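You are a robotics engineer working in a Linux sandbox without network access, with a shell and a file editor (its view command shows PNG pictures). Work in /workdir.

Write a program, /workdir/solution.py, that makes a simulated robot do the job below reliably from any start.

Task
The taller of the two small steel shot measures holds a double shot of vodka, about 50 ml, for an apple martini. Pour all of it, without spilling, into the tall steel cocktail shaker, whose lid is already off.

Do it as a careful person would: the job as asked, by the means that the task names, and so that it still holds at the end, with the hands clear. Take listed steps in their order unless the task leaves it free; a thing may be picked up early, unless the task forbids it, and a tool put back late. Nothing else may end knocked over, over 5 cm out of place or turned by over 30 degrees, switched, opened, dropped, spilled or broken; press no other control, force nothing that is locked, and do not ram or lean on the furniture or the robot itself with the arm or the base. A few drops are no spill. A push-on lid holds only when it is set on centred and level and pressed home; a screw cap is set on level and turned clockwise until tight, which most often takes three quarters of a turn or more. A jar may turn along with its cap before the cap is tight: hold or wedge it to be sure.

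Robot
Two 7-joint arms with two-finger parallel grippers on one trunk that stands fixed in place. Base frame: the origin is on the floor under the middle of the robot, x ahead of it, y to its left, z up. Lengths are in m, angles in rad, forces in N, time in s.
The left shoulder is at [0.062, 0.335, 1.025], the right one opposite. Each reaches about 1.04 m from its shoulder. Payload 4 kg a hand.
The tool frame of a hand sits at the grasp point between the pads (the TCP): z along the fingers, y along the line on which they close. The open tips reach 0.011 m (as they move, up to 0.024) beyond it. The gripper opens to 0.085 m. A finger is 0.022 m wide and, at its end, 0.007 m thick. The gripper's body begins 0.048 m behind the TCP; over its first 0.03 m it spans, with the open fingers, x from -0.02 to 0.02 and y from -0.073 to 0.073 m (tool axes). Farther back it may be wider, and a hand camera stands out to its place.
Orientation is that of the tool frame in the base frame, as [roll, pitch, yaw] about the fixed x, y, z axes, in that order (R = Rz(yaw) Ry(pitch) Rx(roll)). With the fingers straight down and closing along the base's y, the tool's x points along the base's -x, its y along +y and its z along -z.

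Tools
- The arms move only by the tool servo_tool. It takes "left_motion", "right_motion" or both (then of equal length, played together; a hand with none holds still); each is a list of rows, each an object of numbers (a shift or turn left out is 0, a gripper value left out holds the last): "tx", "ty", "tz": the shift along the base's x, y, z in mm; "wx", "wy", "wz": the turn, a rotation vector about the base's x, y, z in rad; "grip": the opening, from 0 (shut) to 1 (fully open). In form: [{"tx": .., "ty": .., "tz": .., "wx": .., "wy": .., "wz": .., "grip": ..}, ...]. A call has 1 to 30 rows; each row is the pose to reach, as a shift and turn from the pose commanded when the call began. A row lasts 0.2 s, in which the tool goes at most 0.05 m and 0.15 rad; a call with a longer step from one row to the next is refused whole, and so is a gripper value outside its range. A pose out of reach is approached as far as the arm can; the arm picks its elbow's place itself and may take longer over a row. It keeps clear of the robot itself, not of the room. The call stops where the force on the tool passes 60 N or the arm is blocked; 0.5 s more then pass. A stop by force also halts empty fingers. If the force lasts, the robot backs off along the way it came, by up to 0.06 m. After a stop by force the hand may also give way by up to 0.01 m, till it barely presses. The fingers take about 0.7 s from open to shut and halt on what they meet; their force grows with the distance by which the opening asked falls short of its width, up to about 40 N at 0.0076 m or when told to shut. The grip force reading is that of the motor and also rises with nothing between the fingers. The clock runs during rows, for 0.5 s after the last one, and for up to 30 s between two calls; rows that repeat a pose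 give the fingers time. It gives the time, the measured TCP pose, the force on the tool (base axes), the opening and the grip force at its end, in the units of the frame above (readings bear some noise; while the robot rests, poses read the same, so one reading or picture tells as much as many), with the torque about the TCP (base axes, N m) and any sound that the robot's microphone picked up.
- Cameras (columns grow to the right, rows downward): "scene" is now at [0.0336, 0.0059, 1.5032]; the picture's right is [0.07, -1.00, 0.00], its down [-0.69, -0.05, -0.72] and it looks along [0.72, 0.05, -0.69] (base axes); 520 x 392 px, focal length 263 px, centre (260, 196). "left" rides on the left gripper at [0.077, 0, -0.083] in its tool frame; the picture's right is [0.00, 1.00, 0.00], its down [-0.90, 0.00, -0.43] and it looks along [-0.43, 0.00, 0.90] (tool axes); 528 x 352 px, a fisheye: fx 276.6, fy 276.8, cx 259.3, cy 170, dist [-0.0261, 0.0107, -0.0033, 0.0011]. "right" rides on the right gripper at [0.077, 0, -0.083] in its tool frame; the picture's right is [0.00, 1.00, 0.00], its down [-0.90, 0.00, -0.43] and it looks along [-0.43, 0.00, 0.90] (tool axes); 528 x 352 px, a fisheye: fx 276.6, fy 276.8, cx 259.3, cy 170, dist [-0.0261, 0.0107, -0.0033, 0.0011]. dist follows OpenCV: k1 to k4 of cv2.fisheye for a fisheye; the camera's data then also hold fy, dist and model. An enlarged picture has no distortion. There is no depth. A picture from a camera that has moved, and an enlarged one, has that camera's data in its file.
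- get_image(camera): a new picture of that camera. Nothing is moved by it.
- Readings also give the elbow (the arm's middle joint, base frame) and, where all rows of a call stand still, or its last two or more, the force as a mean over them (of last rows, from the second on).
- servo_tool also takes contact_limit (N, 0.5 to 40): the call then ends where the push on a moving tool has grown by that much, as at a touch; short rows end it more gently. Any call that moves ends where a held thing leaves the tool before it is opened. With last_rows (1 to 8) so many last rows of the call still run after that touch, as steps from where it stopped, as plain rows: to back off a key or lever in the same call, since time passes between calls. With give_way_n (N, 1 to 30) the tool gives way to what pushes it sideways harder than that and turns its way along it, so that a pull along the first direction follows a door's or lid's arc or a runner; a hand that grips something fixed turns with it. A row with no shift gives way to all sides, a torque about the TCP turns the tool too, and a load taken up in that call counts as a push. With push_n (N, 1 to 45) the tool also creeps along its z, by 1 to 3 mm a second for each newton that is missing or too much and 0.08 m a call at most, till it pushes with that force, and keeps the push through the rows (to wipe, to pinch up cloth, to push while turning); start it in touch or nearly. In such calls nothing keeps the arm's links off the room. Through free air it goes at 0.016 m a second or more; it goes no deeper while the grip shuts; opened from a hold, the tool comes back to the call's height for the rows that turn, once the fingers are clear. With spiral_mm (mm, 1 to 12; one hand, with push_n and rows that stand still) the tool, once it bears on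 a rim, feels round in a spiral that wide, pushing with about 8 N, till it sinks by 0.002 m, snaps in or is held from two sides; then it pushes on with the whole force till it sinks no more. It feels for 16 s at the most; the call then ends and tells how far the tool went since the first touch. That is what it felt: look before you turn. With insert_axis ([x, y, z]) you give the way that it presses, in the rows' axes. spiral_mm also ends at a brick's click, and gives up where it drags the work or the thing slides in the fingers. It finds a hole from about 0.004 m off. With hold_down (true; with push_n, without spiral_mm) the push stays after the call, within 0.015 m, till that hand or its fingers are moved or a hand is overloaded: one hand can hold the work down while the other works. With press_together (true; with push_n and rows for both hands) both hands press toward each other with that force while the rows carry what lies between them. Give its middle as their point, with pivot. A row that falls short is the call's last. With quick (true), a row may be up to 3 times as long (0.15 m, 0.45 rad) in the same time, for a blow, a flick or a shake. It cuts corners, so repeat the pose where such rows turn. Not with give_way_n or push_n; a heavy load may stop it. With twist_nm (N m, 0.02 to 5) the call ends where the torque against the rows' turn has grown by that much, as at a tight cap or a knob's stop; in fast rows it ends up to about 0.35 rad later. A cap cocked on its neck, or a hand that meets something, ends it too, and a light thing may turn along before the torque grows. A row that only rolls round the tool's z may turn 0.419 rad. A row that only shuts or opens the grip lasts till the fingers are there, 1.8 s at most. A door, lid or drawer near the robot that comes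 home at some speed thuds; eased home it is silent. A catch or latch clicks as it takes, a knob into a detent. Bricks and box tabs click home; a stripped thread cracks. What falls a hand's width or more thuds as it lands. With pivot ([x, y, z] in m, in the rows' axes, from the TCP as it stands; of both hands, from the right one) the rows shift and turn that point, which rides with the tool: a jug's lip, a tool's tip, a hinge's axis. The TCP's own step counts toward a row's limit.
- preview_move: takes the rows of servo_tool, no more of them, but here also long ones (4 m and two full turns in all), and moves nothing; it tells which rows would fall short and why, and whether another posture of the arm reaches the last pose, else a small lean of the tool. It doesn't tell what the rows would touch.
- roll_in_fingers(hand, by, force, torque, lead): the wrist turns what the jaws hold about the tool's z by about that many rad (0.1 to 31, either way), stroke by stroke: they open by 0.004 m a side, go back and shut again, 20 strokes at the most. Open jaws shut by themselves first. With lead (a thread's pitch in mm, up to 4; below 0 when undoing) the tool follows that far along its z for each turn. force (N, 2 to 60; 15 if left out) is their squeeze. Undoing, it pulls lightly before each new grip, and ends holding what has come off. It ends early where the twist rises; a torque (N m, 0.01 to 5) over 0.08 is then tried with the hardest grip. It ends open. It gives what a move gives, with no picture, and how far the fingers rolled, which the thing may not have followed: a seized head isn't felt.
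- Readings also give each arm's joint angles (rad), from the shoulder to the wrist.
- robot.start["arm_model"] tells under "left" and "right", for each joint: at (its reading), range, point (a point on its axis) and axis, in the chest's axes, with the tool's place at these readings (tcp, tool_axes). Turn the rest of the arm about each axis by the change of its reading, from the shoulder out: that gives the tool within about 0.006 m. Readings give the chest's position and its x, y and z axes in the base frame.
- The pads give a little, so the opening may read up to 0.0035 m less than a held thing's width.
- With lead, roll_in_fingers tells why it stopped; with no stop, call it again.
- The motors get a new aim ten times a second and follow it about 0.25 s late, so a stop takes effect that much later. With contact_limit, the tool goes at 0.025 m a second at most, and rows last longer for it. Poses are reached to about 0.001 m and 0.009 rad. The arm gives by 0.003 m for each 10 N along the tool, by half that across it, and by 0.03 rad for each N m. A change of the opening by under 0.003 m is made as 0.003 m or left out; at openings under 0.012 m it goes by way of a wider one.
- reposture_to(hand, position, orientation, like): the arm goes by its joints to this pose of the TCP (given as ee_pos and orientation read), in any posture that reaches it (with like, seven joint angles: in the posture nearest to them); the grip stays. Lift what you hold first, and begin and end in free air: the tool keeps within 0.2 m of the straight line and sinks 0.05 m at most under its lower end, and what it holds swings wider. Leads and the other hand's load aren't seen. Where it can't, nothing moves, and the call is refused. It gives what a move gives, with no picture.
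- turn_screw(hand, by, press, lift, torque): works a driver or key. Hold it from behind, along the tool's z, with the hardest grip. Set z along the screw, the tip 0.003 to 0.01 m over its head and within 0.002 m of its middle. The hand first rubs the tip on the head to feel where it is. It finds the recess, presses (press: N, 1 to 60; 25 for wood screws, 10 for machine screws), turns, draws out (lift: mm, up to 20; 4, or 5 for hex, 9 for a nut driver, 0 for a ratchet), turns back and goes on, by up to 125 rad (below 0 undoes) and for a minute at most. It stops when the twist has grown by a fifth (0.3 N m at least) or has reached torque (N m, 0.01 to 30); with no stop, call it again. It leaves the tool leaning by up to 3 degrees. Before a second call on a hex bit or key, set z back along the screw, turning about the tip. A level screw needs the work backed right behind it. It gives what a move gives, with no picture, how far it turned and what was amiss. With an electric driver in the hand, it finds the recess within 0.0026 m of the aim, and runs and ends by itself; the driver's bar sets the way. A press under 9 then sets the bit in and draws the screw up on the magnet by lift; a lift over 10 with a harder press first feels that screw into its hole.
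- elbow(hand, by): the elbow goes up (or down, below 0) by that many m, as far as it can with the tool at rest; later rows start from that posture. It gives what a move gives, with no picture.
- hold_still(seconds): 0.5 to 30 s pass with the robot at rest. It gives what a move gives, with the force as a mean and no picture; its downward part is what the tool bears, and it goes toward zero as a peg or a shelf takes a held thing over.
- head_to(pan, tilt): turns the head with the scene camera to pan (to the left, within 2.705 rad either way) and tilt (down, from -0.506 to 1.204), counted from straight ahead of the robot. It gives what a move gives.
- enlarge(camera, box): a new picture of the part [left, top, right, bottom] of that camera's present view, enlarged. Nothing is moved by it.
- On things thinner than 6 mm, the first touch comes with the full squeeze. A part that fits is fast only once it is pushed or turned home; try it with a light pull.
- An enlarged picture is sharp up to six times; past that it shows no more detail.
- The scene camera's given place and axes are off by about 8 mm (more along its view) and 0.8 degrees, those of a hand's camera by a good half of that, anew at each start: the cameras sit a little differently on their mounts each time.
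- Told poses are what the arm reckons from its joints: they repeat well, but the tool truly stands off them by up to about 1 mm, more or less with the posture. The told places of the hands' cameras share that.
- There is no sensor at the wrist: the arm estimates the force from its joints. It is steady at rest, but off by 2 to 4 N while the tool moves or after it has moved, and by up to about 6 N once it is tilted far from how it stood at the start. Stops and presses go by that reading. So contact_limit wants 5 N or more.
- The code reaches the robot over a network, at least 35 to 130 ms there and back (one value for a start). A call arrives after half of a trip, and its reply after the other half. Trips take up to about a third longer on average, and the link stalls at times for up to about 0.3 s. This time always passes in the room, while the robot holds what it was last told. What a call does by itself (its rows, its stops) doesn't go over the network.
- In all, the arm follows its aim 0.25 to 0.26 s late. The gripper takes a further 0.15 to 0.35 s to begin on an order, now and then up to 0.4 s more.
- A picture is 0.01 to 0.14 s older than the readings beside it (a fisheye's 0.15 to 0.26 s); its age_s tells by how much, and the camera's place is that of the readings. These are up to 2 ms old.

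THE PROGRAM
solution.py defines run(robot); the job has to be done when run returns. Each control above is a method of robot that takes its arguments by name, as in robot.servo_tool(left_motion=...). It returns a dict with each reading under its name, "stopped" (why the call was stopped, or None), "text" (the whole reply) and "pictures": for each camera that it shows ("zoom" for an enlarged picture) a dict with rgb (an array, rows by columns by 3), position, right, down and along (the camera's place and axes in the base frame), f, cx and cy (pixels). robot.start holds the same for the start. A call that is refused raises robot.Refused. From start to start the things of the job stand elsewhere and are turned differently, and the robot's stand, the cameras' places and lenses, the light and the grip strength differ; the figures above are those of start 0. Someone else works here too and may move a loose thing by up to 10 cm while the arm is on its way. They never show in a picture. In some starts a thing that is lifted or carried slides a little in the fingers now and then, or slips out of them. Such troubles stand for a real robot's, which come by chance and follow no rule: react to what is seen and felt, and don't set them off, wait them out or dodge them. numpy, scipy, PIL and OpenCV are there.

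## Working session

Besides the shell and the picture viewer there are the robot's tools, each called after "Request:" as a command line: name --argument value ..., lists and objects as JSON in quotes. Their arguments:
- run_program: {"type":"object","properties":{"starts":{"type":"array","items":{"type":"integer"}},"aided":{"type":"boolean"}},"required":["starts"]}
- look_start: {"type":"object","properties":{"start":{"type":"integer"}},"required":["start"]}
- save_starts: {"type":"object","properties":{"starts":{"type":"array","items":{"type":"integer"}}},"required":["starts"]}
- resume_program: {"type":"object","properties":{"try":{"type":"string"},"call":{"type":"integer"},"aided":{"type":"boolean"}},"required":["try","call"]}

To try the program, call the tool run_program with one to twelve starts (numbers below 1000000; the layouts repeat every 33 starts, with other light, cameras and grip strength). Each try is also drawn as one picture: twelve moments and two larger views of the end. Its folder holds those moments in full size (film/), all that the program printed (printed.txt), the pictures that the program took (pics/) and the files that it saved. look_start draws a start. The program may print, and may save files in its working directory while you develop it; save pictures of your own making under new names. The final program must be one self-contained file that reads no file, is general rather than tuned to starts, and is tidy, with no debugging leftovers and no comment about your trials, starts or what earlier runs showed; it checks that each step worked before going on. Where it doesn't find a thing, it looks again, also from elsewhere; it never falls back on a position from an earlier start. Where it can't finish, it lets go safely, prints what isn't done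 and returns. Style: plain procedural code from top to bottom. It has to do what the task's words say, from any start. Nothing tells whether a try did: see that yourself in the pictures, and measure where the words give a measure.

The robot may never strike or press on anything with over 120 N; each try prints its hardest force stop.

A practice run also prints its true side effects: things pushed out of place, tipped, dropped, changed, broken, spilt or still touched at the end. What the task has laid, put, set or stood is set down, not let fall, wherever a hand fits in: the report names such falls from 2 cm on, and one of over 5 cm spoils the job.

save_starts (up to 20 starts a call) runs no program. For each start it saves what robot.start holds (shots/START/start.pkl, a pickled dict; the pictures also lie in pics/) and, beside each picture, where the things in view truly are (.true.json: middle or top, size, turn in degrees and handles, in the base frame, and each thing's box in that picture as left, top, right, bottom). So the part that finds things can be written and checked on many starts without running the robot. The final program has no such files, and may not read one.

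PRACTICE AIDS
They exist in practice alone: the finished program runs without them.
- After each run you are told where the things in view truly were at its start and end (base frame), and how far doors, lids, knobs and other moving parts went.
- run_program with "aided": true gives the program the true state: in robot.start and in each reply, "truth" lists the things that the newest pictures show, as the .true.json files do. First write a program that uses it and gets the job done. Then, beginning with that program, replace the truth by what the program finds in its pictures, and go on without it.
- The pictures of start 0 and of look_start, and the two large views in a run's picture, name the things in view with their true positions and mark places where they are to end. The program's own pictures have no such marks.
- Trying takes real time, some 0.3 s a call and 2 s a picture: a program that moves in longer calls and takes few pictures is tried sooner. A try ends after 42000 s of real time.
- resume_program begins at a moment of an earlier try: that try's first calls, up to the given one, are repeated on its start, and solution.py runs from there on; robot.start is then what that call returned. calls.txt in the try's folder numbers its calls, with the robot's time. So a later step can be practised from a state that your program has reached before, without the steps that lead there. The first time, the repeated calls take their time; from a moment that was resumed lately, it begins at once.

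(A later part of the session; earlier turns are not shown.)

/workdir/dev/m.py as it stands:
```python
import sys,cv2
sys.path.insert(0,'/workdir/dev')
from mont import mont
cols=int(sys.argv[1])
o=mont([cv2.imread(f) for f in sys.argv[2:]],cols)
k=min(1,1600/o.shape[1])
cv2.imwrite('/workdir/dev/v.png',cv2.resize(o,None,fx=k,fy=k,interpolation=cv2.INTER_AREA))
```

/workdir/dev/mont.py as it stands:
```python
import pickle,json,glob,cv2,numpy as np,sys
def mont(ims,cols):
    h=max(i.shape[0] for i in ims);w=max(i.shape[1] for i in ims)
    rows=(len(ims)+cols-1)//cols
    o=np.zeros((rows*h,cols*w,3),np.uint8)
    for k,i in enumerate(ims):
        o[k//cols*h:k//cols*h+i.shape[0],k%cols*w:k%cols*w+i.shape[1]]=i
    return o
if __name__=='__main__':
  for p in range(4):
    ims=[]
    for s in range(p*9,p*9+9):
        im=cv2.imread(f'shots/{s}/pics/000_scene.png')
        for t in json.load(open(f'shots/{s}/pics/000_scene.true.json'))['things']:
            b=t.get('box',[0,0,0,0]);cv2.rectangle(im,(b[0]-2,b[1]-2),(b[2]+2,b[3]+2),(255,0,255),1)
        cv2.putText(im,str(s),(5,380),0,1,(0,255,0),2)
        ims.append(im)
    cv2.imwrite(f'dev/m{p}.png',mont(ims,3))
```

```bash
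cd /workdir; cut -c1-230 runs/010_start0/printed.txt | grep -v '^ *$'; ls runs/010_start0/pics/*.png | xargs -n1 basename | tr '\n' ' ';  python3 dev/m.py 4 $(ls runs/010_start0/pics/*zoom.png | tail -16)
```

```text
  #1 reposture_to[0] t=8.3 left [0.0862, 0.6868, 1.2406] q=[-0.81, -0.02, 0.68, 1.27, 0.01, 1.7, -0.01] open 0.0852 F[1.4, 0.2, -0.7]   
  #2 reposture_to[0] t=16.2 right [0.0512, -0.6876, 1.241] q=[-1.1, -0.02, 0.5, 1.26, 0.0, 1.7, 0.0] open 0.0852 F[1.8, -0.6, 0.3]   
  #3 head_to[0] t=17.4 left [0.0864, 0.6868, 1.2406] q=[-0.8, -0.02, 0.68, 1.27, 0.02, 1.7, -0.01] open 0.0852 F[0.4, 0.1, 0.2]   
vessels_in #4 double measure [0.9, 0.59, 0.57]
vessels_in #5 double measure [0.9, 0.13, 0.1]
seen_at scene double measure [0.6129 0.2356 0.92  ] err [ 4.9 10.6  0. ]
vessels_in #6 shaker [0.9, 0.46, 0.44]
vessels_in #7 shaker [0.75, 0.17, 0.13]
seen_at scene shaker [ 0.7955 -0.0819  0.92  ] err [5.5 5.1 0. ]
  #8 reposture_to[0] t=28.2 right [0.305, -0.0693, 1.2408] q=[0.19, 0.02, -0.64, 1.23, 0.02, 1.7, -0.01] open 0.0852 F[3.6, -0.7, 0.0]   
  #9 reposture_to[0] t=34.3 right [0.5623, 0.1916, 1.1543] q=[1.05, 0.39, 0.27, 1.7, -0.28, -0.16, 0.15] open 0.0852 F[-0.1, 2.0, 0.5] cup [-165.3    5.4  119.9] tilt 0  
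  #10 preview every row is in reach
hover right cost 4.90 head 41 pitch 20
camera_offset [0.0018 0.005  0.0071]
vessels_in #12 double measure [0.99, 0.1, 0.09]
seen_at right double measure [0.6083 0.2239 0.9214] err [ 0.3 -1.1  1.4]
  #13 servo_tool[6] t=37.2 right [0.5593, 0.1833, 1.0842] q=[0.98, 0.47, 0.17, 1.83, -0.22, -0.37, 0.1] open 0.0852 F[2.1, 2.2, 0.8] cup [-96.5  -0.3 103.6] tilt 0  
vessels_in #14 double measure [0.95, 0.17, 0.12]
seen_at right double measure [0.6089 0.2241 0.9208] err [ 0.9 -0.9  0.8]
  #15 servo_tool[7] t=39.5 right [0.5665, 0.1853, 0.996] q=[0.91, 0.65, 0.09, 1.89, -0.15, -0.62, 0.03] open 0.0852 F[1.9, 2.4, 1.3] cup [-16.2  -2.5  66.9] tilt 0  
vessels_in #16 double measure [0.98, 0.32, 0.12]
seen_at right double measure [0.6093 0.2254 0.9201] err [1.3 0.4 0.1]
  #17 servo_tool[6] t=41.5 right [0.6038, 0.2202, 0.9645] q=[0.89, 0.78, 0.09, 1.72, -0.15, -0.57, 0.03] open 0.0852 F[0.3, 1.7, 1.1] cup [-3.9 -0.9  8.2] tilt 0  
vessels_in #18 double measure [0.96, 0.19, 0.15]
seen_at right double measure [0.6095 0.2254 0.92  ] err [1.5 0.4 0. ]
reach_around True
  #19 servo_tool[3] t=43.7 right [0.6037, 0.2201, 0.9645] q=[0.89, 0.78, 0.09, 1.72, -0.15, -0.58, 0.03] open 0.0472 F[0.3, 1.7, 1.1] cup [-3.9 -0.9  8.3] tilt 0  
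  #20 servo_tool[1] t=45.0 right [0.6037, 0.2201, 0.9645] q=[0.89, 0.78, 0.09, 1.72, -0.15, -0.58, 0.03] open 0.0432 F[0.4, 1.8, 1.1] cup [-3.9 -0.9  8.3] tilt 0  
  #21 servo_tool[1] t=46.2 right [0.6037, 0.2201, 0.9645] q=[0.89, 0.78, 0.09, 1.72, -0.15, -0.58, 0.03] open 0.0404 F[0.4, 1.8, 1.1] cup [-3.9 -0.9  8.3] tilt 0  
  #22 servo_tool[1] t=47.5 right [0.6037, 0.2201, 0.9645] q=[0.89, 0.78, 0.09, 1.72, -0.15, -0.58, 0.03] open 0.0372 F[0.3, 1.8, 1.1] cup [-3.9 -0.9  8.3] tilt 0  
  #23 servo_tool[1] t=48.8 right [0.6036, 0.2202, 0.9646] q=[0.89, 0.78, 0.09, 1.72, -0.15, -0.58, 0.03] open 0.0360 F[0.0, 1.6, 0.9] cup [-4.2  0.   7.7] tilt 0  
  #24 servo_tool[1] t=50.1 right [0.6036, 0.2202, 0.9646] q=[0.89, 0.78, 0.09, 1.72, -0.15, -0.58, 0.03] open 0.0360 F[0.1, 1.7, 0.9] cup [-4.2  0.   7.7] tilt 0  
  #25 servo_tool[1] t=51.4 right [0.6036, 0.2201, 0.9646] q=[0.89, 0.78, 0.09, 1.72, -0.15, -0.58, 0.03] open 0.0360 F[0.0, 1.6, 0.9] cup [-4.2 -0.1  7.8] tilt 0  
held_in d [-0.7  0.8  0.5] axis [0.005 0.    0.015]
  #27 servo_tool[9] t=54.7 right [0.6039, 0.2201, 1.1226] q=[0.96, 0.53, 0.19, 1.57, -0.22, -0.17, 0.1] open 0.0360 F[1.3, 3.3, -2.8] cup [-4.   0.4  8.3] tilt 0  
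held_in d [-0.6  1.1  0.8] axis [0.005 0.    0.014]
lift True
seen_at right shaker None
vessels_in #29 shaker [0.21, 0.2, 0.1]
vessels_in #30 shaker [0.48, 0.21, 0.09]
seen_at scene shaker None
vessels_in #31 shaker [0.58, 0.54, 0.43]
vessels_in #32 shaker [0.47, 0.21, 0.1]
seen_at scene shaker None
vessels_in #33 shaker [0.23, 0.13, 0.12]
seen_at scene shaker None
vessels_in #34 shaker [0.19, 0.15, 0.14]
seen_at scene shaker None
  #35 preview every row is in reach
choose_pour [ 19. -40.]
  #36 servo_tool[13] t=60.6 right [0.7226, -0.0594, 1.1202] q=[0.55, 0.42, 0.18, 1.78, -0.11, -0.27, 0.02] open 0.0360 F[2.7, 3.0, -0.1] cup [-3.5 -0.2  8.5] tilt 0  
held_in d [ 0.   0.4 11.5] axis [-0.036  0.    -0.085]
vessels_in #38 shaker [0.84, 0.04, 0.0]
seen_at right shaker [ 0.7919 -0.0874  0.9176] err [ 1.9 -0.4 -2.4]
  #39 servo_tool REFUSED row 11 steps farther than a row can; nothing moved
Not done: row 11 steps farther than a row can; nothing moved.
  #40 servo_tool[3] t=63.0 right [0.727, -0.0574, 1.1272] q=[0.58, 0.41, 0.22, 1.68, -0.13, -0.06, 0.03] open 0.0360 F[3.3, 1.8, -0.5] cup [-3.9  0.6  8.6] tilt 5  
held_in d [-0.1 -0.1 -2.1] axis [ 0.008 -0.     0.017]
lift True
  #42 servo_tool[13] t=67.1 right [0.5989, 0.2161, 1.1273] q=[0.98, 0.51, 0.24, 1.51, -0.16, 0.02, 0.03] open 0.0360 F[1.9, 0.4, 0.4] cup [-4.2 -0.2  8.2] tilt 5  
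held_in d [-0.5 -0.2 -4.6] axis [0.016 0.    0.036]
  #44 servo_tool[9] t=70.6 right [0.6001, 0.2177, 0.9801] q=[0.92, 0.72, 0.14, 1.7, -0.13, -0.43, -0.0] open 0.0360 F[1.2, 2.2, 1.4] cup [-3.9 -0.   8.8] tilt 4  
held_in d [ 0.2  0.5 -6.8] axis [0.025 0.    0.063]
  #46 servo_tool[17] t=74.6 right [0.6032, 0.2202, 0.9647] q=[0.92, 0.79, 0.13, 1.73, -0.13, -0.61, -0.01] open 0.0360 F[2.8, 3.5, 2.0] cup [-4.3  0.3  8. ] tilt 1 stopped in row 12 (right hand): the force on the tool changed by a
  #47 servo_tool[6] t=76.6 right [0.6031, 0.2202, 0.9645] q=[0.92, 0.79, 0.13, 1.73, -0.13, -0.61, -0.01] open 0.0604 F[2.7, 3.4, 2.0] cup [-3.6  0.3  9.3] tilt 0  
put_back None
  #48 servo_tool[10] t=79.2 right [0.6028, 0.2198, 1.1604] q=[0.99, 0.49, 0.24, 1.53, -0.19, -0.1, 0.07] open 0.0604 F[1.9, 3.7, -1.5] cup [-188.4   -0.9   74.3] tilt 0  
  #49 preview every row is in reach
  #50 servo_tool[14] t=82.6 right [0.7923, -0.0873, 1.1203] q=[0.37, 0.54, 0.09, 1.33, -0.17, 0.31, 0.14] open 0.0604 F[1.4, 2.6, 0.2]   
real time 180
000_left.png 000_right.png 000_scene.png 006_scene.png 007_zoom.png 008_scene.png 009_zoom.png 015_right.png 016_zoom.png 018_zoom.png 021_zoom.png 023_zoom.png 033_zoom.png 035_zoom.png 036_right.png 038_zoom.png 039_scene.png 040_zoom.png 041_zoom.png 042_zoom.png 045_zoom.png 046_zoom.png 050_zoom.png 053_zoom.png 055_zoom.png 063_zoom.png 
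```

View /workdir/dev/v.png

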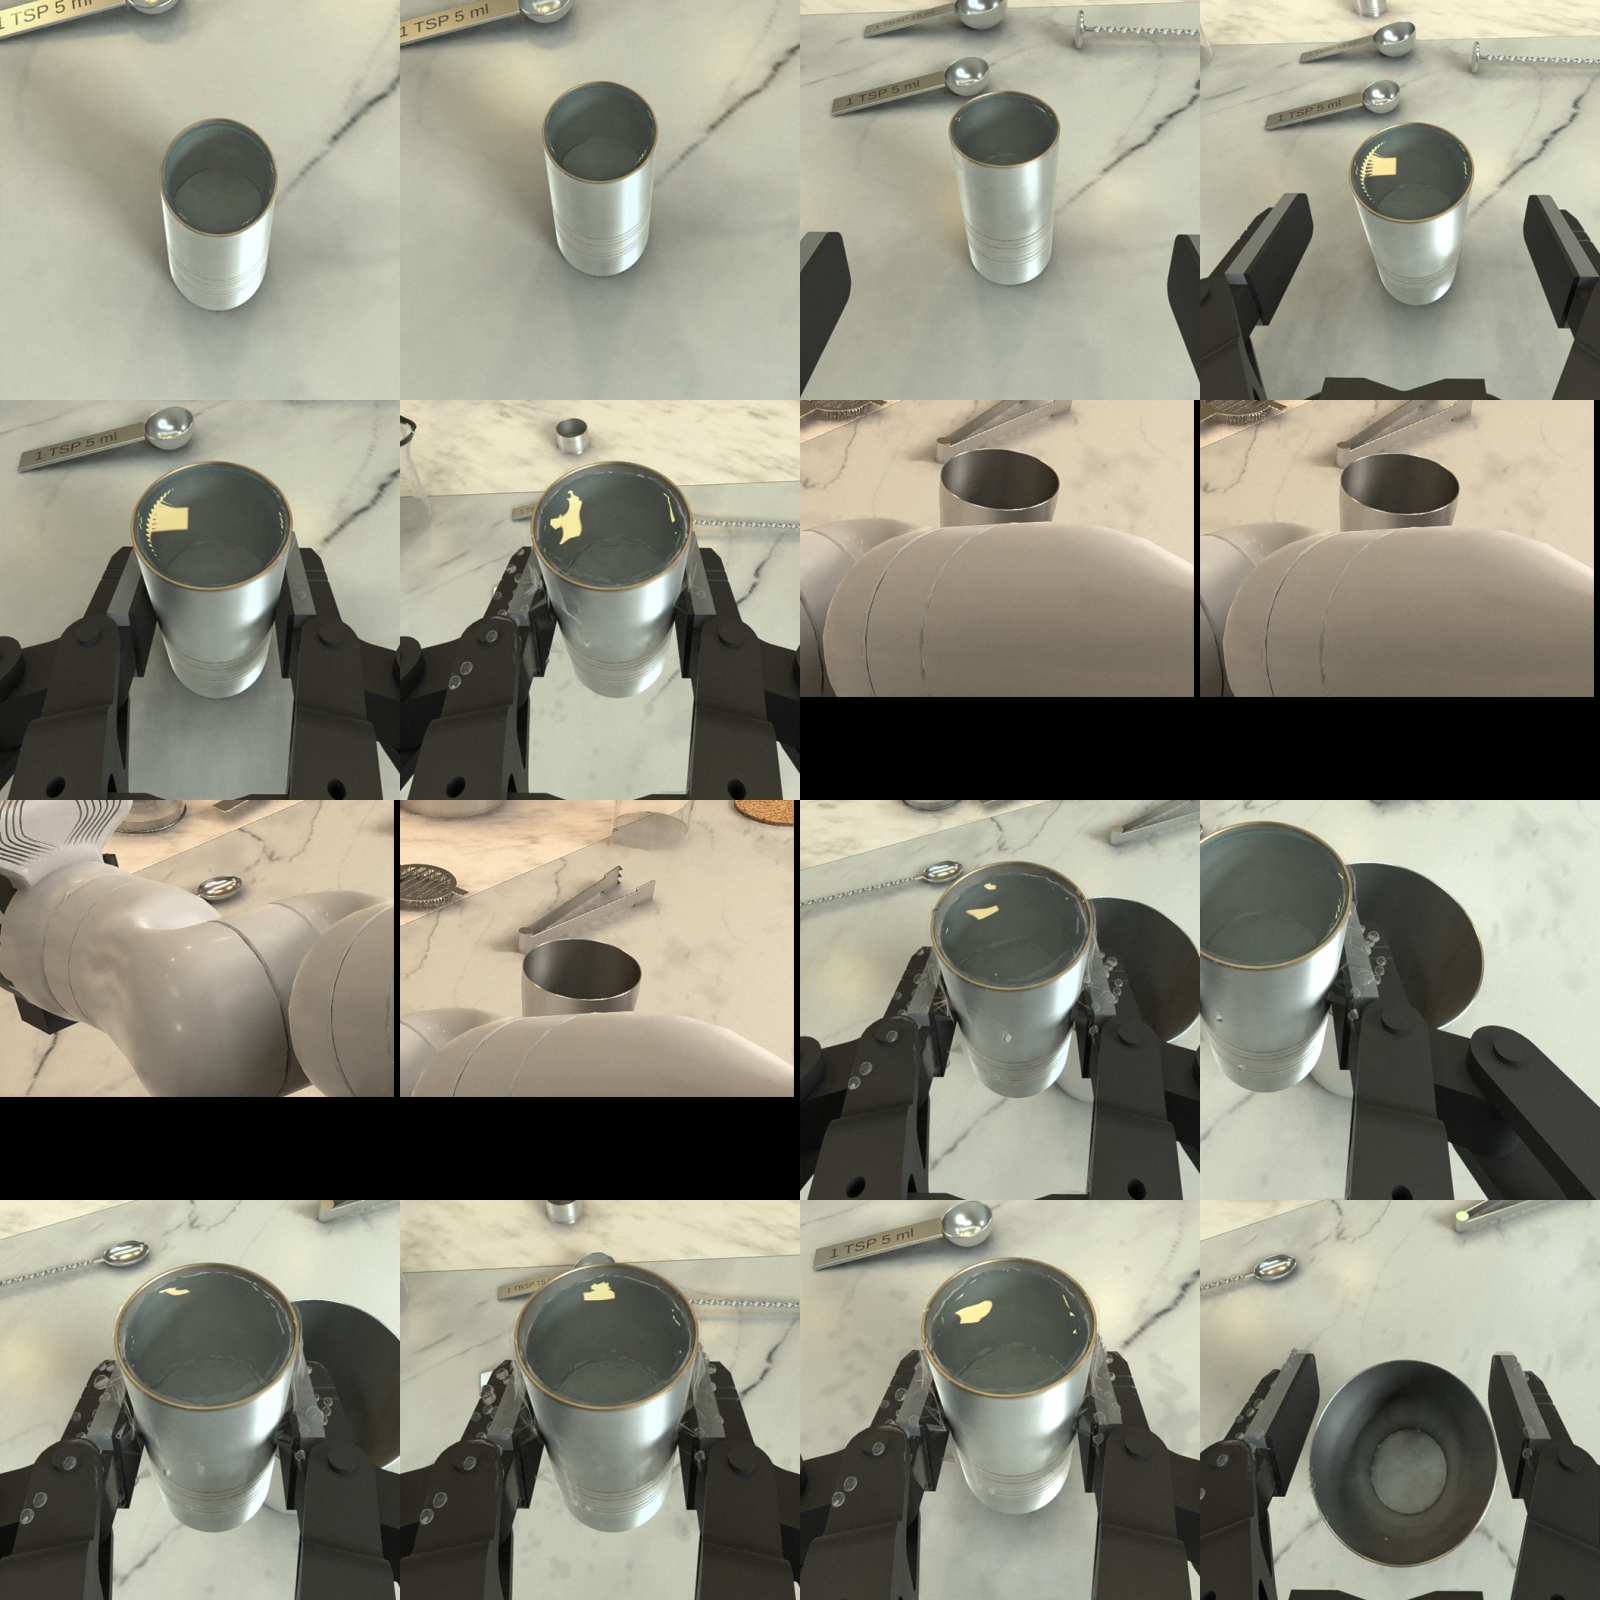

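```bash
cd /workdir && ls . src dev runs && wc -l src/* && cat src/a_head.py src/b_geom.py src/c_plan.py
```

```text
.:
dev
pics
runs
shots
solution.py
src
start0

dev:
build.sh
exp2.py
exp3.py
exp4.py
h.py
kin.py
lib.py
m.py
m0.png
m1.png
m2.png
m3.png
mont.py
ov.py
t1.py
t2.py
tplan.py
v.png
v1.png
wrap.py

runs:
003_start0
004_start0
005_start0
006_start0
007_start0
008_start0
009_start0
010_start0
010_start7

src:
a_head.py
b_geom.py
c_plan.py
d_see.py
e_move.py
f_look.py
g_job.py
   30 src/a_head.py
  120 src/b_geom.py
  116 src/c_plan.py
  201 src/d_see.py
   63 src/e_move.py
  133 src/f_look.py
  224 src/g_job.py
  887 total
"""Pour the double shot measure into the open cocktail shaker, then stand the measure back.

Both vessels are found by fitting their outlines to the pictures. One hand takes the measure
from the side, tips it over the shaker in a direction that keeps the stream off the fingers,
and sets it down where it stood. Lengths are in m, angles in rad. A pose is (place, rotation).
"""
import itertools

import cv2
import numpy as np
from scipy import ndimage
from scipy.spatial.transform import Rotation

UP = np.array([0.0, 0.0, 1.0])
HANDS = ("left", "right")

WORKTOP = 0.92
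MEASURE = {"name": "double measure", "height": 0.076, "mouth": 0.0181, "foot": 0.0184, "belly": 0.0002}
SHAKER = {"name": "shaker", "height": 0.135, "mouth": 0.0427, "foot": 0.0315, "belly": 0.002}

FULL_OPENING = 0.085
FINGER_TIP = 0.011      # of the open fingers beyond the TCP
GRIP_HEIGHT = 0.042     # of the pads' middle over the measure's foot
GRIP_AHEAD = 0.008      # of the measure's axis beyond the TCP
CARRY_GAP = 0.022       # between the carried measure's foot and the shaker's rim
POUR_GAP = 0.010        # between the shaker and anything that moves during the pour
FULL_TILT = np.radians(115)
GOOD_FIT = 0.66         # share of an outline that has to lie on edges


# ---------------------------------------------------------------- geometry

def unit(v):
    return v / np.maximum(np.linalg.norm(v, axis=-1, keepdims=True), 1e-12)


def turn(vector):
    return Rotation.from_rotvec(vector).as_matrix()


def turn_between(first, second):
    return Rotation.from_matrix(second @ np.swapaxes(first, -1, -2)).as_rotvec()


def bearing(v):
    return np.arctan2(v[1], v[0])


def wrapped(angle):
    return (angle + np.pi) % (2 * np.pi) - np.pi


def apart(a, b):
    """Distance between two places as seen from above."""
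    return np.linalg.norm((a - b)[..., :2], axis=-1)


def eased(part):
    return (1 - np.cos(np.pi * np.clip(part, 0, 1))) / 2


def facing(heading, pitch):
    """Tool rotation with the camera on top and the fingers along a heading, pitched down."""
    return turn(UP * heading) @ turn([0, pitch, 0]) @ np.array([[0, 0, 1.0], [0, -1, 0], [1, 0, 0]])


def part_way(first, second, part):
    return first[0] + part * (second[0] - first[0]), turn(part * turn_between(first[1], second[1])) @ first[1]


def hand_balls(opening, held=None):
    """Balls (x, y, z, radius; tool frame) that cover the hand, the wrist and a held measure."""
    half = opening / 2
    balls = [(0, 0, -0.078, 0.036), (0.083, 0, -0.096, 0.024), (-0.044, 0, -0.1, 0.025), (-0.044, 0, -0.12, 0.025)]
    balls += [(0, 0, z, 0.048) for z in (-0.12, -0.16, -0.21, -0.26, -0.31)]
    balls += [(0.056, y, -0.153, 0.027) for y in (-0.03, 0, 0.03)]
    for side in (1, -1):
        balls += [(0, side * (half + 0.006), z - 0.2 * opening, 0.014) for z in (0.02, 0.008, -0.004)]
        balls += [(0, side * (half + 0.011), -0.022 - 0.2 * opening, 0.021),
                  (0, side * (half / 2 + 0.034), -0.05, 0.02), (0, side * 0.052, -0.064, 0.022)]
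    if held is not None:
        foot, axis = held
        balls += [(*(foot + z * axis), 0.021) for z in np.linspace(0.01, MEASURE["height"] - 0.01, 5)]
    return np.array(balls)


def shaker_gap(centres, radii, shaker):
    """Least distance from balls to the shaker, taken as a solid; its place is the middle of its foot."""
    height = centres[..., 2] - shaker[2]
    wall = np.interp(height, [0, SHAKER["height"]], [SHAKER["foot"] + 2 * SHAKER["belly"], SHAKER["mouth"]])
    out, over = apart(centres, shaker) - wall, height - SHAKER["height"]
    return (np.hypot(np.maximum(out, 0), np.maximum(over, 0)) - radii).min(-1)


def hand_gap(pose, balls, shaker):
    return shaker_gap(pose[0] + balls[:, :3] @ pose[1].T, balls[:, 3], shaker)


def in_tool(pose, foot, axis=UP):
    """The measure's foot and axis in the tool frame."""
    return (foot - pose[0]) @ pose[1], axis @ pose[1]


def holding(held, heading, tilt=0.0, lip=0.0):
    """Tool rotation that tilts the held measure toward a point of its rim, and that point (tool frame).

    lip counts round the rim from the point farthest from the wrist. The fingers keep the heading.
    """
    foot, axis = held
    ahead = unit(UP - axis[2] * axis)
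    outward = np.cos(lip) * ahead + np.sin(lip) * np.cross(axis, ahead)
    up = np.cos(tilt) * axis - np.sin(tilt) * outward
    level = unit(UP - up[2] * up)
    rotation = turn(UP * heading) @ np.array([level, np.cross(up, level), up])
    return rotation, foot + MEASURE["height"] * axis + MEASURE["mouth"] * outward, outward


def standing(held, heading, foot):
    """Tool pose at which the held measure is upright with its foot at a place."""
    rotation = holding(held, heading)[0]
    return foot - rotation @ held[0], rotation


def approach_poses(foot, heading, pitch):
    """Tool poses on the way to a standing measure: above it, just before it and around it."""
    rotation = facing(heading, pitch)
    ahead = np.array([np.cos(heading), np.sin(heading), 0])
    around = foot + GRIP_HEIGHT * UP - GRIP_AHEAD * rotation[:, 2]
    return [(around - 0.06 * ahead + 0.19 * UP, rotation), (around - 0.05 * ahead + 0.03 * UP, rotation),
            (around, rotation)]


def waiting_pose(held, heading, lip, shaker):
    """Tool pose beside the shaker's mouth, from which the hand's camera sees past the measure."""
    way = np.array([np.cos(heading + lip), np.sin(heading + lip), 0])
    return standing(held, heading, shaker - 0.07 * way + (SHAKER["height"] + CARRY_GAP) * UP)


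def pouring_pose(held, heading, lip, shaker, tilt):
    """Tool pose with the measure's lip over the shaker's mouth, as low as the hand allows."""
    rotation, spout, outward = holding(held, heading, tilt, lip)
    way = rotation @ (np.cos(tilt) * outward + np.sin(tilt) * held[1])
    lead = np.interp(np.degrees(tilt), [0, 30, 60, 90], [0.012, 0.012, 0.0, -0.004])
    place = shaker + SHAKER["height"] * UP + lead * way - rotation @ spout
    balls = hand_balls(2 * MEASURE["foot"], held)
    rises = np.arange(0.02, 0.16, 0.001)
    gaps = shaker_gap(place + balls[:, :3] @ rotation.T + rises[:, None, None] * UP, balls[:, 3], shaker)
    return place + np.max(rises[gaps < POUR_GAP], initial=rises[0]) * UP, rotation


# ---------------------------------------------------------------- arm model and planning

def arm_at(start, hand, joints):
    """TCP places, tool rotations, joint points and joint axes for rows of joint angles."""
    model = start["arm_model"][hand]
    joints = np.atleast_2d(joints)
    rotation = np.tile(np.transpose(start["chest axes"]), (len(joints), 1, 1))
    shift = np.tile(start["chest position"], (len(joints), 1))
    points, axes = [], []
    for k in range(7):
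        points.append(rotation @ model["point"][k] + shift)
        axes.append(rotation @ model["axis"][k])
        rotation = turn(axes[k] * (joints[:, k:k + 1] - model["at"][k])) @ rotation
        shift = points[k] - rotation @ model["point"][k]
    tool = rotation @ np.transpose(model["tool_axes"])
    return rotation @ model["tcp"] + shift, tool, np.stack(points, 1), np.stack(axes, 1)


def arm_toward(start, hand, joints, places, rotations, rounds):
    """Damped least-squares steps toward one pose for each row of joints; also what each still misses."""
    low, high = np.transpose(start["arm_model"][hand]["range"])
    for _ in range(rounds):
        place, tool, points, axes = arm_at(start, hand, joints)
        miss = np.hstack([places - place, 0.3 * turn_between(tool, rotations)])
        slope = np.concatenate([np.cross(axes, place[:, None] - points), 0.3 * axes], 2)
        step = (slope @ np.linalg.solve(slope.transpose(0, 2, 1) @ slope + 1e-4 * np.eye(6), miss[..., None]))[..., 0]
        joints = np.clip(joints + step / np.maximum(1, np.abs(step).max(1, keepdims=True) / 0.4), low, high)
    return joints, np.linalg.norm(miss, axis=1), points


def folded(start, hand, direction):
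    """Joint angles with the hand high, close to its shoulder and on the given side of it."""
    return np.array([direction * start["arm_model"][hand]["axis"][0][2], 0, 0, 1.25, 0, 1.7, 0])


def shoulder_of(start, hand):
    return np.array(start["chest position"]) + start["arm_model"][hand]["point"][1]


def carry_poses(pose, held, heading, lip, shaker):
    """Tool poses from a lifted measure to the end of its pour."""
    waiting = waiting_pose(held, heading, lip, shaker)
    poses = [part_way(pose, waiting, part) for part in (0.2, 0.4, 0.6, 0.8, 1)]
    return poses + [pouring_pose(held, heading, lip, shaker, tilt) for tilt in np.linspace(0, FULL_TILT, 9)]


def trace(start, hand, joints, paths, shaker):
    """Follow one path of poses from each row of joints: the cost (infinite if it fails) and the last joints."""
    low, high = np.transpose(start["arm_model"][hand]["range"])
    worst, travel = np.zeros(len(paths)), np.zeros(len(paths))
    for poses in zip(*paths):
        places, rotations = map(np.array, zip(*poses))
        after, miss, points = arm_toward(start, hand, joints, places, rotations, 5)
        step = np.abs(after - joints).max(1)
        room = np.minimum(after - low, high - after).min(1)
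        forearm = points[:, 3, None] + np.linspace(0, 1, 6)[:, None] * (points[:, 5] - points[:, 3])[:, None]
        fails = ((miss > 0.002) | (room < 0.03) | (step > 0.9) | (shaker_gap(forearm, 0.055, shaker) < 0.03)
                 | (forearm[..., 2].min(1) < shaker[2] + 0.1) | (apart(forearm, np.zeros(3)).min(1) < 0.2))
        strain = (4 * np.maximum(0.35 - room, 0) + 3 * np.maximum(0.75 - after[:, 3], 0)
                  + 3 * np.maximum(0.35 - np.abs(after[:, 5]), 0)
                  + 10 * np.maximum(shaker[2] + 0.28 - points[:, 3, 2], 0))
        worst = np.maximum(worst, np.where(fails, np.inf, strain))
        travel += step ** 2
        joints = after
    return worst + 0.5 * travel, joints


def pour_plans(start, hand, joints, pose, held, shaker):
    """Ways to pour from a lifted pose, as (cost, heading, lip), the best first."""
    ways = list(itertools.product(bearing(shaker - shoulder_of(start, hand)) + np.radians(np.arange(-72, 73, 12)),
                                  np.radians([40, -40, 55, -55, 70, -70])))
    costs, _ = trace(start, hand, np.tile(joints, (len(ways), 1)),
                     [carry_poses(pose, held, *way, shaker) for way in ways], shaker)
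    return sorted((cost + 3 * abs(lip), heading, lip) for cost, (heading, lip) in zip(costs, ways) if cost < np.inf)


def grip_plans(start, hand, measure, shaker):
    """Ways to take the measure with a hand and lift it, the best first."""
    shoulder = shoulder_of(start, hand)
    balls = hand_balls(FULL_OPENING)
    plans, paths, seeds = [], [], []
    for aside, pitch in itertools.product(np.radians(np.arange(-90, 91, 10)), np.radians([20, 32])):
        heading = bearing(measure) + aside
        above, before, around = approach_poses(measure, heading, pitch)
        lifted = (around[0] + (SHAKER["height"] + CARRY_GAP) * UP, around[1])
        path = [part_way(above, before, part) for part in (0, 0.25, 0.5, 0.75, 1)]
        path += [part_way(around, lifted, part) for part in (0, 0.25, 0.5, 0.75, 1)]
        gap = min(hand_gap(pose, balls, shaker) for pose in path)
        if gap > 0.008:
            cost = 0.5 * aside ** 2 + 3 * pitch + 60 * max(0.045 - gap, 0)
            plans.append({"hand": hand, "heading": heading, "pitch": pitch, "cost": cost,
                          "lifted": lifted, "held": in_tool(around, measure)})
            paths.append(path)
            wrist = above[0] - 0.31 * above[1][:, 2]
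            seeds.append([folded(start, hand, bearing(wrist - shoulder))[0], 0.4, 0, 1.9, 0, -0.6, 0])
    if not plans:
        return []
    places, rotations = map(np.array, zip(*[path[0] for path in paths]))
    first, _, _ = arm_toward(start, hand, np.array(seeds), places, rotations, 30)
    costs, last = trace(start, hand, first, paths, shaker)
    for plan, cost, joints, end in zip(plans, costs, first, last):
        plan.update(cost=plan["cost"] + cost, joints=joints, lifted_joints=end)
    return sorted((plan for plan in plans if plan["cost"] < np.inf), key=lambda plan: plan["cost"])


def whole_plans(start, measure, shaker):
    """Grips of either hand from which a pour follows, the best first."""
    plans = []
    for hand in HANDS:
        for plan in grip_plans(start, hand, measure, shaker)[:6]:
            pours = pour_plans(start, hand, plan["lifted_joints"], plan["lifted"], plan["held"], shaker)
            if pours:
                plans.append(dict(plan, cost=plan["cost"] + pours[0][0], pours=pours))
    return sorted(plans, key=lambda plan: plan["cost"])
```

```bash
cd /workdir && cat src/d_see.py src/e_move.py
```

```text
# ---------------------------------------------------------------- reading pictures

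def camera_axes(picture):
    return np.array([picture["right"], picture["down"], picture["along"]])


def project(picture, points):
    x, y, z = np.moveaxis((points - picture["position"]) @ camera_axes(picture).T, -1, 0)
    if picture.get("model") == "fisheye":
        radius = np.maximum(np.hypot(x, y), 1e-9)
        angle = np.arctan2(radius, z)
        scale = angle * np.polyval([*picture["dist"][::-1], 1], angle ** 2) / radius
    else:
        scale = 1 / np.maximum(z, 1e-3)
    return np.stack([picture["cx"] + picture["f"] * scale * x,
                     picture["cy"] + picture.get("fy", picture["f"]) * scale * y], -1) - 0.5


def in_frame(picture, pixels, border=3):
    return np.all((pixels >= border) & (pixels < np.array(picture["rgb"].shape[1::-1]) - border), -1)


def brightness(picture, blur=0.8):
    """Logarithmic grey values, so that contrasts don't depend on the light."""
    grey = picture["rgb"].astype(np.float32).mean(2)
    return cv2.GaussianBlur(np.log(grey + 0.15 * float(np.percentile(grey, 90)) + 1), (0, 0), blur)


def sample(image, pixels):
    return ndimage.map_coordinates(image, [pixels[..., 1], pixels[..., 0]], order=1, mode="nearest")


def outline(vessel, foot, axis, eye):
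    """Points, tangents and part names of a vessel's outline as seen from a place."""
    near = unit(eye - foot - ((eye - foot) @ axis) * axis)
    aside = np.cross(axis, near)
    top = foot + vessel["height"] * axis
    taper = (vessel["mouth"] - vessel["foot"]) / vessel["height"]
    graze = np.arccos(np.clip((vessel["foot"] + taper * ((eye - foot) @ axis)) / ((eye - foot) @ near), -1, 1))
    points, tangents, parts = [], [], []
    for part, middle, angles in (("mouth", top, np.linspace(0, 2 * np.pi, 60, endpoint=False)),
                                 ("foot", foot, np.linspace(-0.9, 0.9, 16) * graze)):
        spokes = np.outer(np.cos(angles), near) + np.outer(np.sin(angles), aside)
        points += list(middle + vessel[part] * spokes)
        tangents += list(np.cross(axis, spokes))
        parts += [part] * len(angles)
    for angle in (graze, -graze):
        spoke = np.cos(angle) * near + np.sin(angle) * aside
        low, high = foot + vessel["foot"] * spoke, top + vessel["mouth"] * spoke
        rise = np.linspace(0.05, 0.95, 18)[:, None]
        wall = low + rise * (high - low) + 4 * rise * (1 - rise) * vessel["belly"] * spoke
        points += list(wall)
        tangents += list(unit(np.gradient(wall, axis=0)))
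        parts += ["wall"] * len(wall)
    return np.array(points), np.array(tangents), np.array(parts)


def finger_outline(opening):
    """Points, tangents and part names (tool frame) of the open pads' edges that face the background."""
    points, tangents = [], []
    for side in (1, -1):
        y = side * opening / 2
        for first, second in (((0.011, y + side * 0.006, FINGER_TIP), (0.011, y + side * 0.001, FINGER_TIP)),
                              ((0.009, y, FINGER_TIP), (-0.006, y, FINGER_TIP)),
                              ((-0.011, y, FINGER_TIP - 0.005), (-0.011, y, FINGER_TIP - 0.03))):
            points += list(np.linspace(first, second, 10))
            tangents += [side * unit(np.subtract(second, first))] * 10
    return np.array(points), np.array(tangents), np.array(["pad"] * len(points))


def behind_balls(eye, points, balls):
    """Which points are hidden from the eye by any of the balls (base frame)."""
    rays, offsets = unit(points - eye), balls[:, :3] - eye
    depth = rays @ offsets.T
    crossed = (offsets ** 2).sum(1) - depth ** 2 < balls[:, 3] ** 2
    return np.any(crossed & (depth > 0.04) & (depth < np.linalg.norm(points - eye, axis=1)[:, None]), 1)


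def drawn(picture, points, tangents):
    """An outline's pixels, with the directions along it and across it (toward a mouth's or pad's dark side)."""
    pixels = project(picture, points)
    along = unit(project(picture, points + 1e-4 * tangents) - pixels)
    return pixels, along, along[..., ::-1] * [1, -1]


def darkest_inside(picture, points, tangents, slack):
    """Which of many outlines best encloses something dark, to within a slack (m)."""
    reach = slack * picture["f"] / np.linalg.norm(points.mean((0, 1)) - picture["position"])
    image = brightness(picture, reach / 2)
    pixels, _, across = drawn(picture, points, tangents)
    contrast = sample(image, pixels - reach * across) - sample(image, pixels + reach * across)
    return np.argmax(np.tanh(1.5 * contrast).mean(1))


def fit_edges(picture, model, spread, searches, cover=None):
    """Fit model(values) -> outline to a picture's edges, from values of zero with the given spread.

    searches holds the half-widths (m) in which edges are sought, round by round; cover holds balls that
    may hide some of the outline. Gives the values and, for each point, its part, whether it is in view
    and whether it lies on an edge.
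    """
    image = brightness(picture)
    slopes = np.gradient(image)[::-1]
    values, spread = np.zeros(len(spread)), np.array(spread)
    for search in searches:
        points, tangents, parts = model(values)
        pixels, along, across = drawn(picture, points, tangents)
        seen = in_frame(picture, pixels)
        if cover is not None:
            seen &= ~behind_balls(picture["position"], points, cover)
        per_metre = picture["f"] / np.linalg.norm(points.mean(0) - picture["position"])
        width = max(search * per_metre, 2.0)
        offsets = np.arange(-width - 1, width + 1.1, 0.25)
        strip = (pixels[:, None, None] + offsets[:, None, None] * across[:, None, None]
                 + np.linspace(-2, 2, 5)[:, None] * along[:, None, None])
        slope = np.stack([sample(s, strip).mean(2) for s in slopes], -1)
        strength = np.abs((slope * across[:, None]).sum(2)) - 1.5 * np.abs((slope * along[:, None]).sum(2))
        peaks = np.zeros_like(strength)
        peaks[:, 1:-1] = (strength[:, 1:-1] > strength[:, :-2]) & (strength[:, 1:-1] >= strength[:, 2:])
        peaks *= np.maximum(strength, 0)
        best = np.argmax(peaks / (peaks + 0.03) * np.exp(-0.5 * (offsets / width) ** 2), 1)
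        miss, found = offsets[best], peaks[np.arange(len(best)), best]
        moves = np.stack([((project(picture, model(values + step)[0]) - pixels) * across).sum(1) / 1e-5
                          for step in 1e-5 * np.eye(len(values))], 1)
        change = np.zeros(len(values))
        for scale in np.geomspace(width, max(0.15 * width, 0.7), 6):
            weight = seen * found / (found + 0.02) / (1 + ((miss - moves @ change) / scale) ** 2) ** 2 / 10
            change = np.linalg.solve(moves.T @ (weight[:, None] * moves) + np.diag(spread ** -2),
                                     moves.T @ (weight * miss) - values / spread ** 2)
        values = values + change
    on_edge = (found > 0.007) & (np.abs(miss - moves @ change) < max(0.0008 * per_metre, 1.2))
    return values, parts, seen, on_edge


def fit_quality(parts, seen, on_edge):
    """Share of a vessel's visible outline that lies on edges; nought if too little of its mouth is in view."""
    mouth = parts == "mouth"
    if seen[mouth].mean() < 0.3:
        return 0.0
    return min(np.average(on_edge[seen], weights=np.where(mouth, 1, 1.7)[seen]), on_edge[mouth & seen].mean())


def mouth_places(picture, vessel, middle, span, count):
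    """Feet of likely vessels near a place: the picture is redrawn from above and searched for dark mouths."""
    step = vessel["mouth"] / 10
    ticks = np.arange(-span - 12 * step, span + 12 * step, step)
    feet = middle + np.stack([*np.meshgrid(ticks, ticks), np.zeros((len(ticks), len(ticks)))], -1)
    pixels = project(picture, feet + vessel["height"] * UP)
    blur = max(0.4 * step * picture["f"] / np.linalg.norm(middle - picture["position"]), 0.5)
    plan = cv2.GaussianBlur(sample(brightness(picture, blur), pixels), (0, 0), 1.0)
    slopes = np.gradient(plan)[::-1]
    weight = in_frame(picture, pixels) / (np.hypot(*slopes) + 0.03)
    spokes = np.stack(np.meshgrid(np.arange(-12.0, 13), np.arange(-12.0, 13)), -1)
    ring = np.exp(-0.5 * (np.linalg.norm(spokes, axis=2) - 9.8) ** 2 / 0.6 ** 2)
    score = sum(cv2.filter2D(slopes[k] * weight, -1, unit(spokes)[..., k] * ring / ring.sum()) for k in (0, 1))
    peaks = (score == ndimage.maximum_filter(score, 11)) & (score > 0.12)
    return feet[peaks][np.argsort(-score[peaks])[:count]]


def vessels_in(picture, vessel, middle, span, cover=None, count=6):
    """Upright vessels of this shape within a span of a place, as (quality from 0 to 1, foot), the best first."""
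    found = []
    for foot in mouth_places(picture, vessel, middle, span, count):
        shift, *fit = fit_edges(picture, lambda v: outline(vessel, foot + v, UP, picture["position"]),
                                [0.02, 0.02, 0.006], vessel["mouth"] * np.array([0.2, 0.15, 0.08, 0.04]), cover)
        found.append((fit_quality(*fit), foot + shift))
    return sorted(found, key=lambda item: -item[0])


def camera_offset(picture, pose, opening):
    """How far a hand's camera sits off its told place (tool frame), by its open fingers; None if unclear."""
    points, tangents, parts = finger_outline(opening)
    points, tangents = pose[0] + points @ pose[1].T, tangents @ pose[1].T
    grid = np.array(list(itertools.product(np.arange(-0.018, 0.0181, 0.0012), repeat=3)))
    rough = grid[darkest_inside(picture, points - grid[:, None], tangents, 0.001)]
    fine, _, _, on_edge = fit_edges(picture, lambda v: (points - rough - v, tangents, parts),
                                    [0.003] * 3, [0.001, 0.0006, 0.0004])
    return (rough + fine) @ pose[1] if on_edge.mean() > GOOD_FIT else None


def held_in(picture, pose, held):
    """The measure's foot and axis (tool frame) after it may have slid between the pads; None if not there."""
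    def slid(values):
        rotation = turn([0, values[2], 0])
        middle = held[0] + MEASURE["height"] * held[1]
        return middle + [values[0], values[3], values[1]] + rotation @ (held[0] - middle), rotation @ held[1]

    def model(values):
        foot, axis = slid(values)
        return outline(MEASURE, pose[0] + pose[1] @ foot, pose[1] @ axis, picture["position"])

    grid = np.array(list(itertools.product(np.arange(-0.03, 0.0121, 0.002), np.arange(-0.02, 0.0201, 0.002),
                                           np.arange(-0.45, 0.46, 0.15), [0])))
    points, tangents, parts = map(np.array, zip(*map(model, grid)))
    mouth = parts[0] == "mouth"
    rough = grid[darkest_inside(picture, points[:, mouth], tangents[:, mouth], 0.0018)]
    fine, parts, _, on_edge = fit_edges(picture, lambda v: model(rough + v), [0.005, 0.005, 0.2, 0.001],
                                        [0.003, 0.002, 0.0015, 0.001, 0.0007])
    return slid(rough + fine) if on_edge[parts == "mouth"].mean() > GOOD_FIT else None


# ---------------------------------------------------------------- moving

def pose_of(job, hand):
    readings = job["readings"]
    return np.array(readings[hand + "_ee_pos"]), Rotation.from_euler("xyz", readings[hand + "_orientation"]).as_matrix()


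def rows_for(job, hand, poses):
    """The poses as the argument of servo_tool or preview_move."""
    place, rotation = pose_of(job, hand)
    rows = [np.r_[1000 * (pose[0] - place), turn_between(rotation, pose[1])].tolist() for pose in poses]
    return {hand + "_motion": [dict(zip(("tx", "ty", "tz", "wx", "wy", "wz"), row)) for row in rows]}


def reachable(job, hand, poses):
    return "fall short" not in job["robot"].preview_move(**rows_for(job, hand, poses))["text"]


def play(job, hand, poses, **options):
    """Go through up to 30 poses in one call; tells whether the tool came to the last."""
    job["readings"] = job["robot"].servo_tool(**rows_for(job, hand, poses), **options)
    place, rotation = pose_of(job, hand)
    return (not job["readings"]["stopped"] and np.linalg.norm(place - poses[-1][0]) < 0.005
            and np.linalg.norm(turn_between(rotation, poses[-1][1])) < 0.04)


def glide(job, hand, target, pace=0.25):
    """Go straight to a pose, from rest to rest, speeding up and slowing down by about pace (m/s^2)."""
    now = pose_of(job, hand)
    length, angle = np.linalg.norm(target[0] - now[0]), np.linalg.norm(turn_between(now[1], target[1]))
    seconds = max(np.pi * np.sqrt(length / pace / 2), length / 0.14, angle / 0.42)
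    count = int(np.clip(np.ceil(seconds / 0.2), 2, 30))
    if seconds > 6:
        return glide(job, hand, part_way(now, target, 0.5), pace) and glide(job, hand, target, pace)
    return play(job, hand, [part_way(now, target, part) for part in eased(np.arange(1, count + 1) / count)])


def set_fingers(job, hand, openings):
    rows = [{"grip": float(opening / FULL_OPENING)} for opening in openings]
    job["readings"] = job["robot"].servo_tool(**{hand + "_motion": rows})


def take_posture(job, hand, joints):
    """Bring an empty arm into a posture; tells whether it got there."""
    place, rotation, _, _ = arm_at(job["start"], hand, joints)
    try:
        job["readings"] = job["robot"].reposture_to(
            hand=hand, position=place[0].tolist(), like=joints.tolist(),
            orientation=Rotation.from_matrix(rotation[0]).as_euler("xyz").tolist())
    except job["robot"].Refused:
        return False
    return np.linalg.norm(pose_of(job, hand)[0] - place[0]) < 0.01


def park(job, hand):
    """Fold an arm to its own side, out of the head's view and of the other arm's way."""
    start = job["start"]
    out = pose_of(job, hand)[0] - shoulder_of(start, hand)
    if np.linalg.norm(out[:2]) > 0.45:
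        take_posture(job, hand, folded(start, hand, bearing(out)))
    return take_posture(job, hand, folded(start, hand, 1.5 if hand == "left" else -1.6))
```

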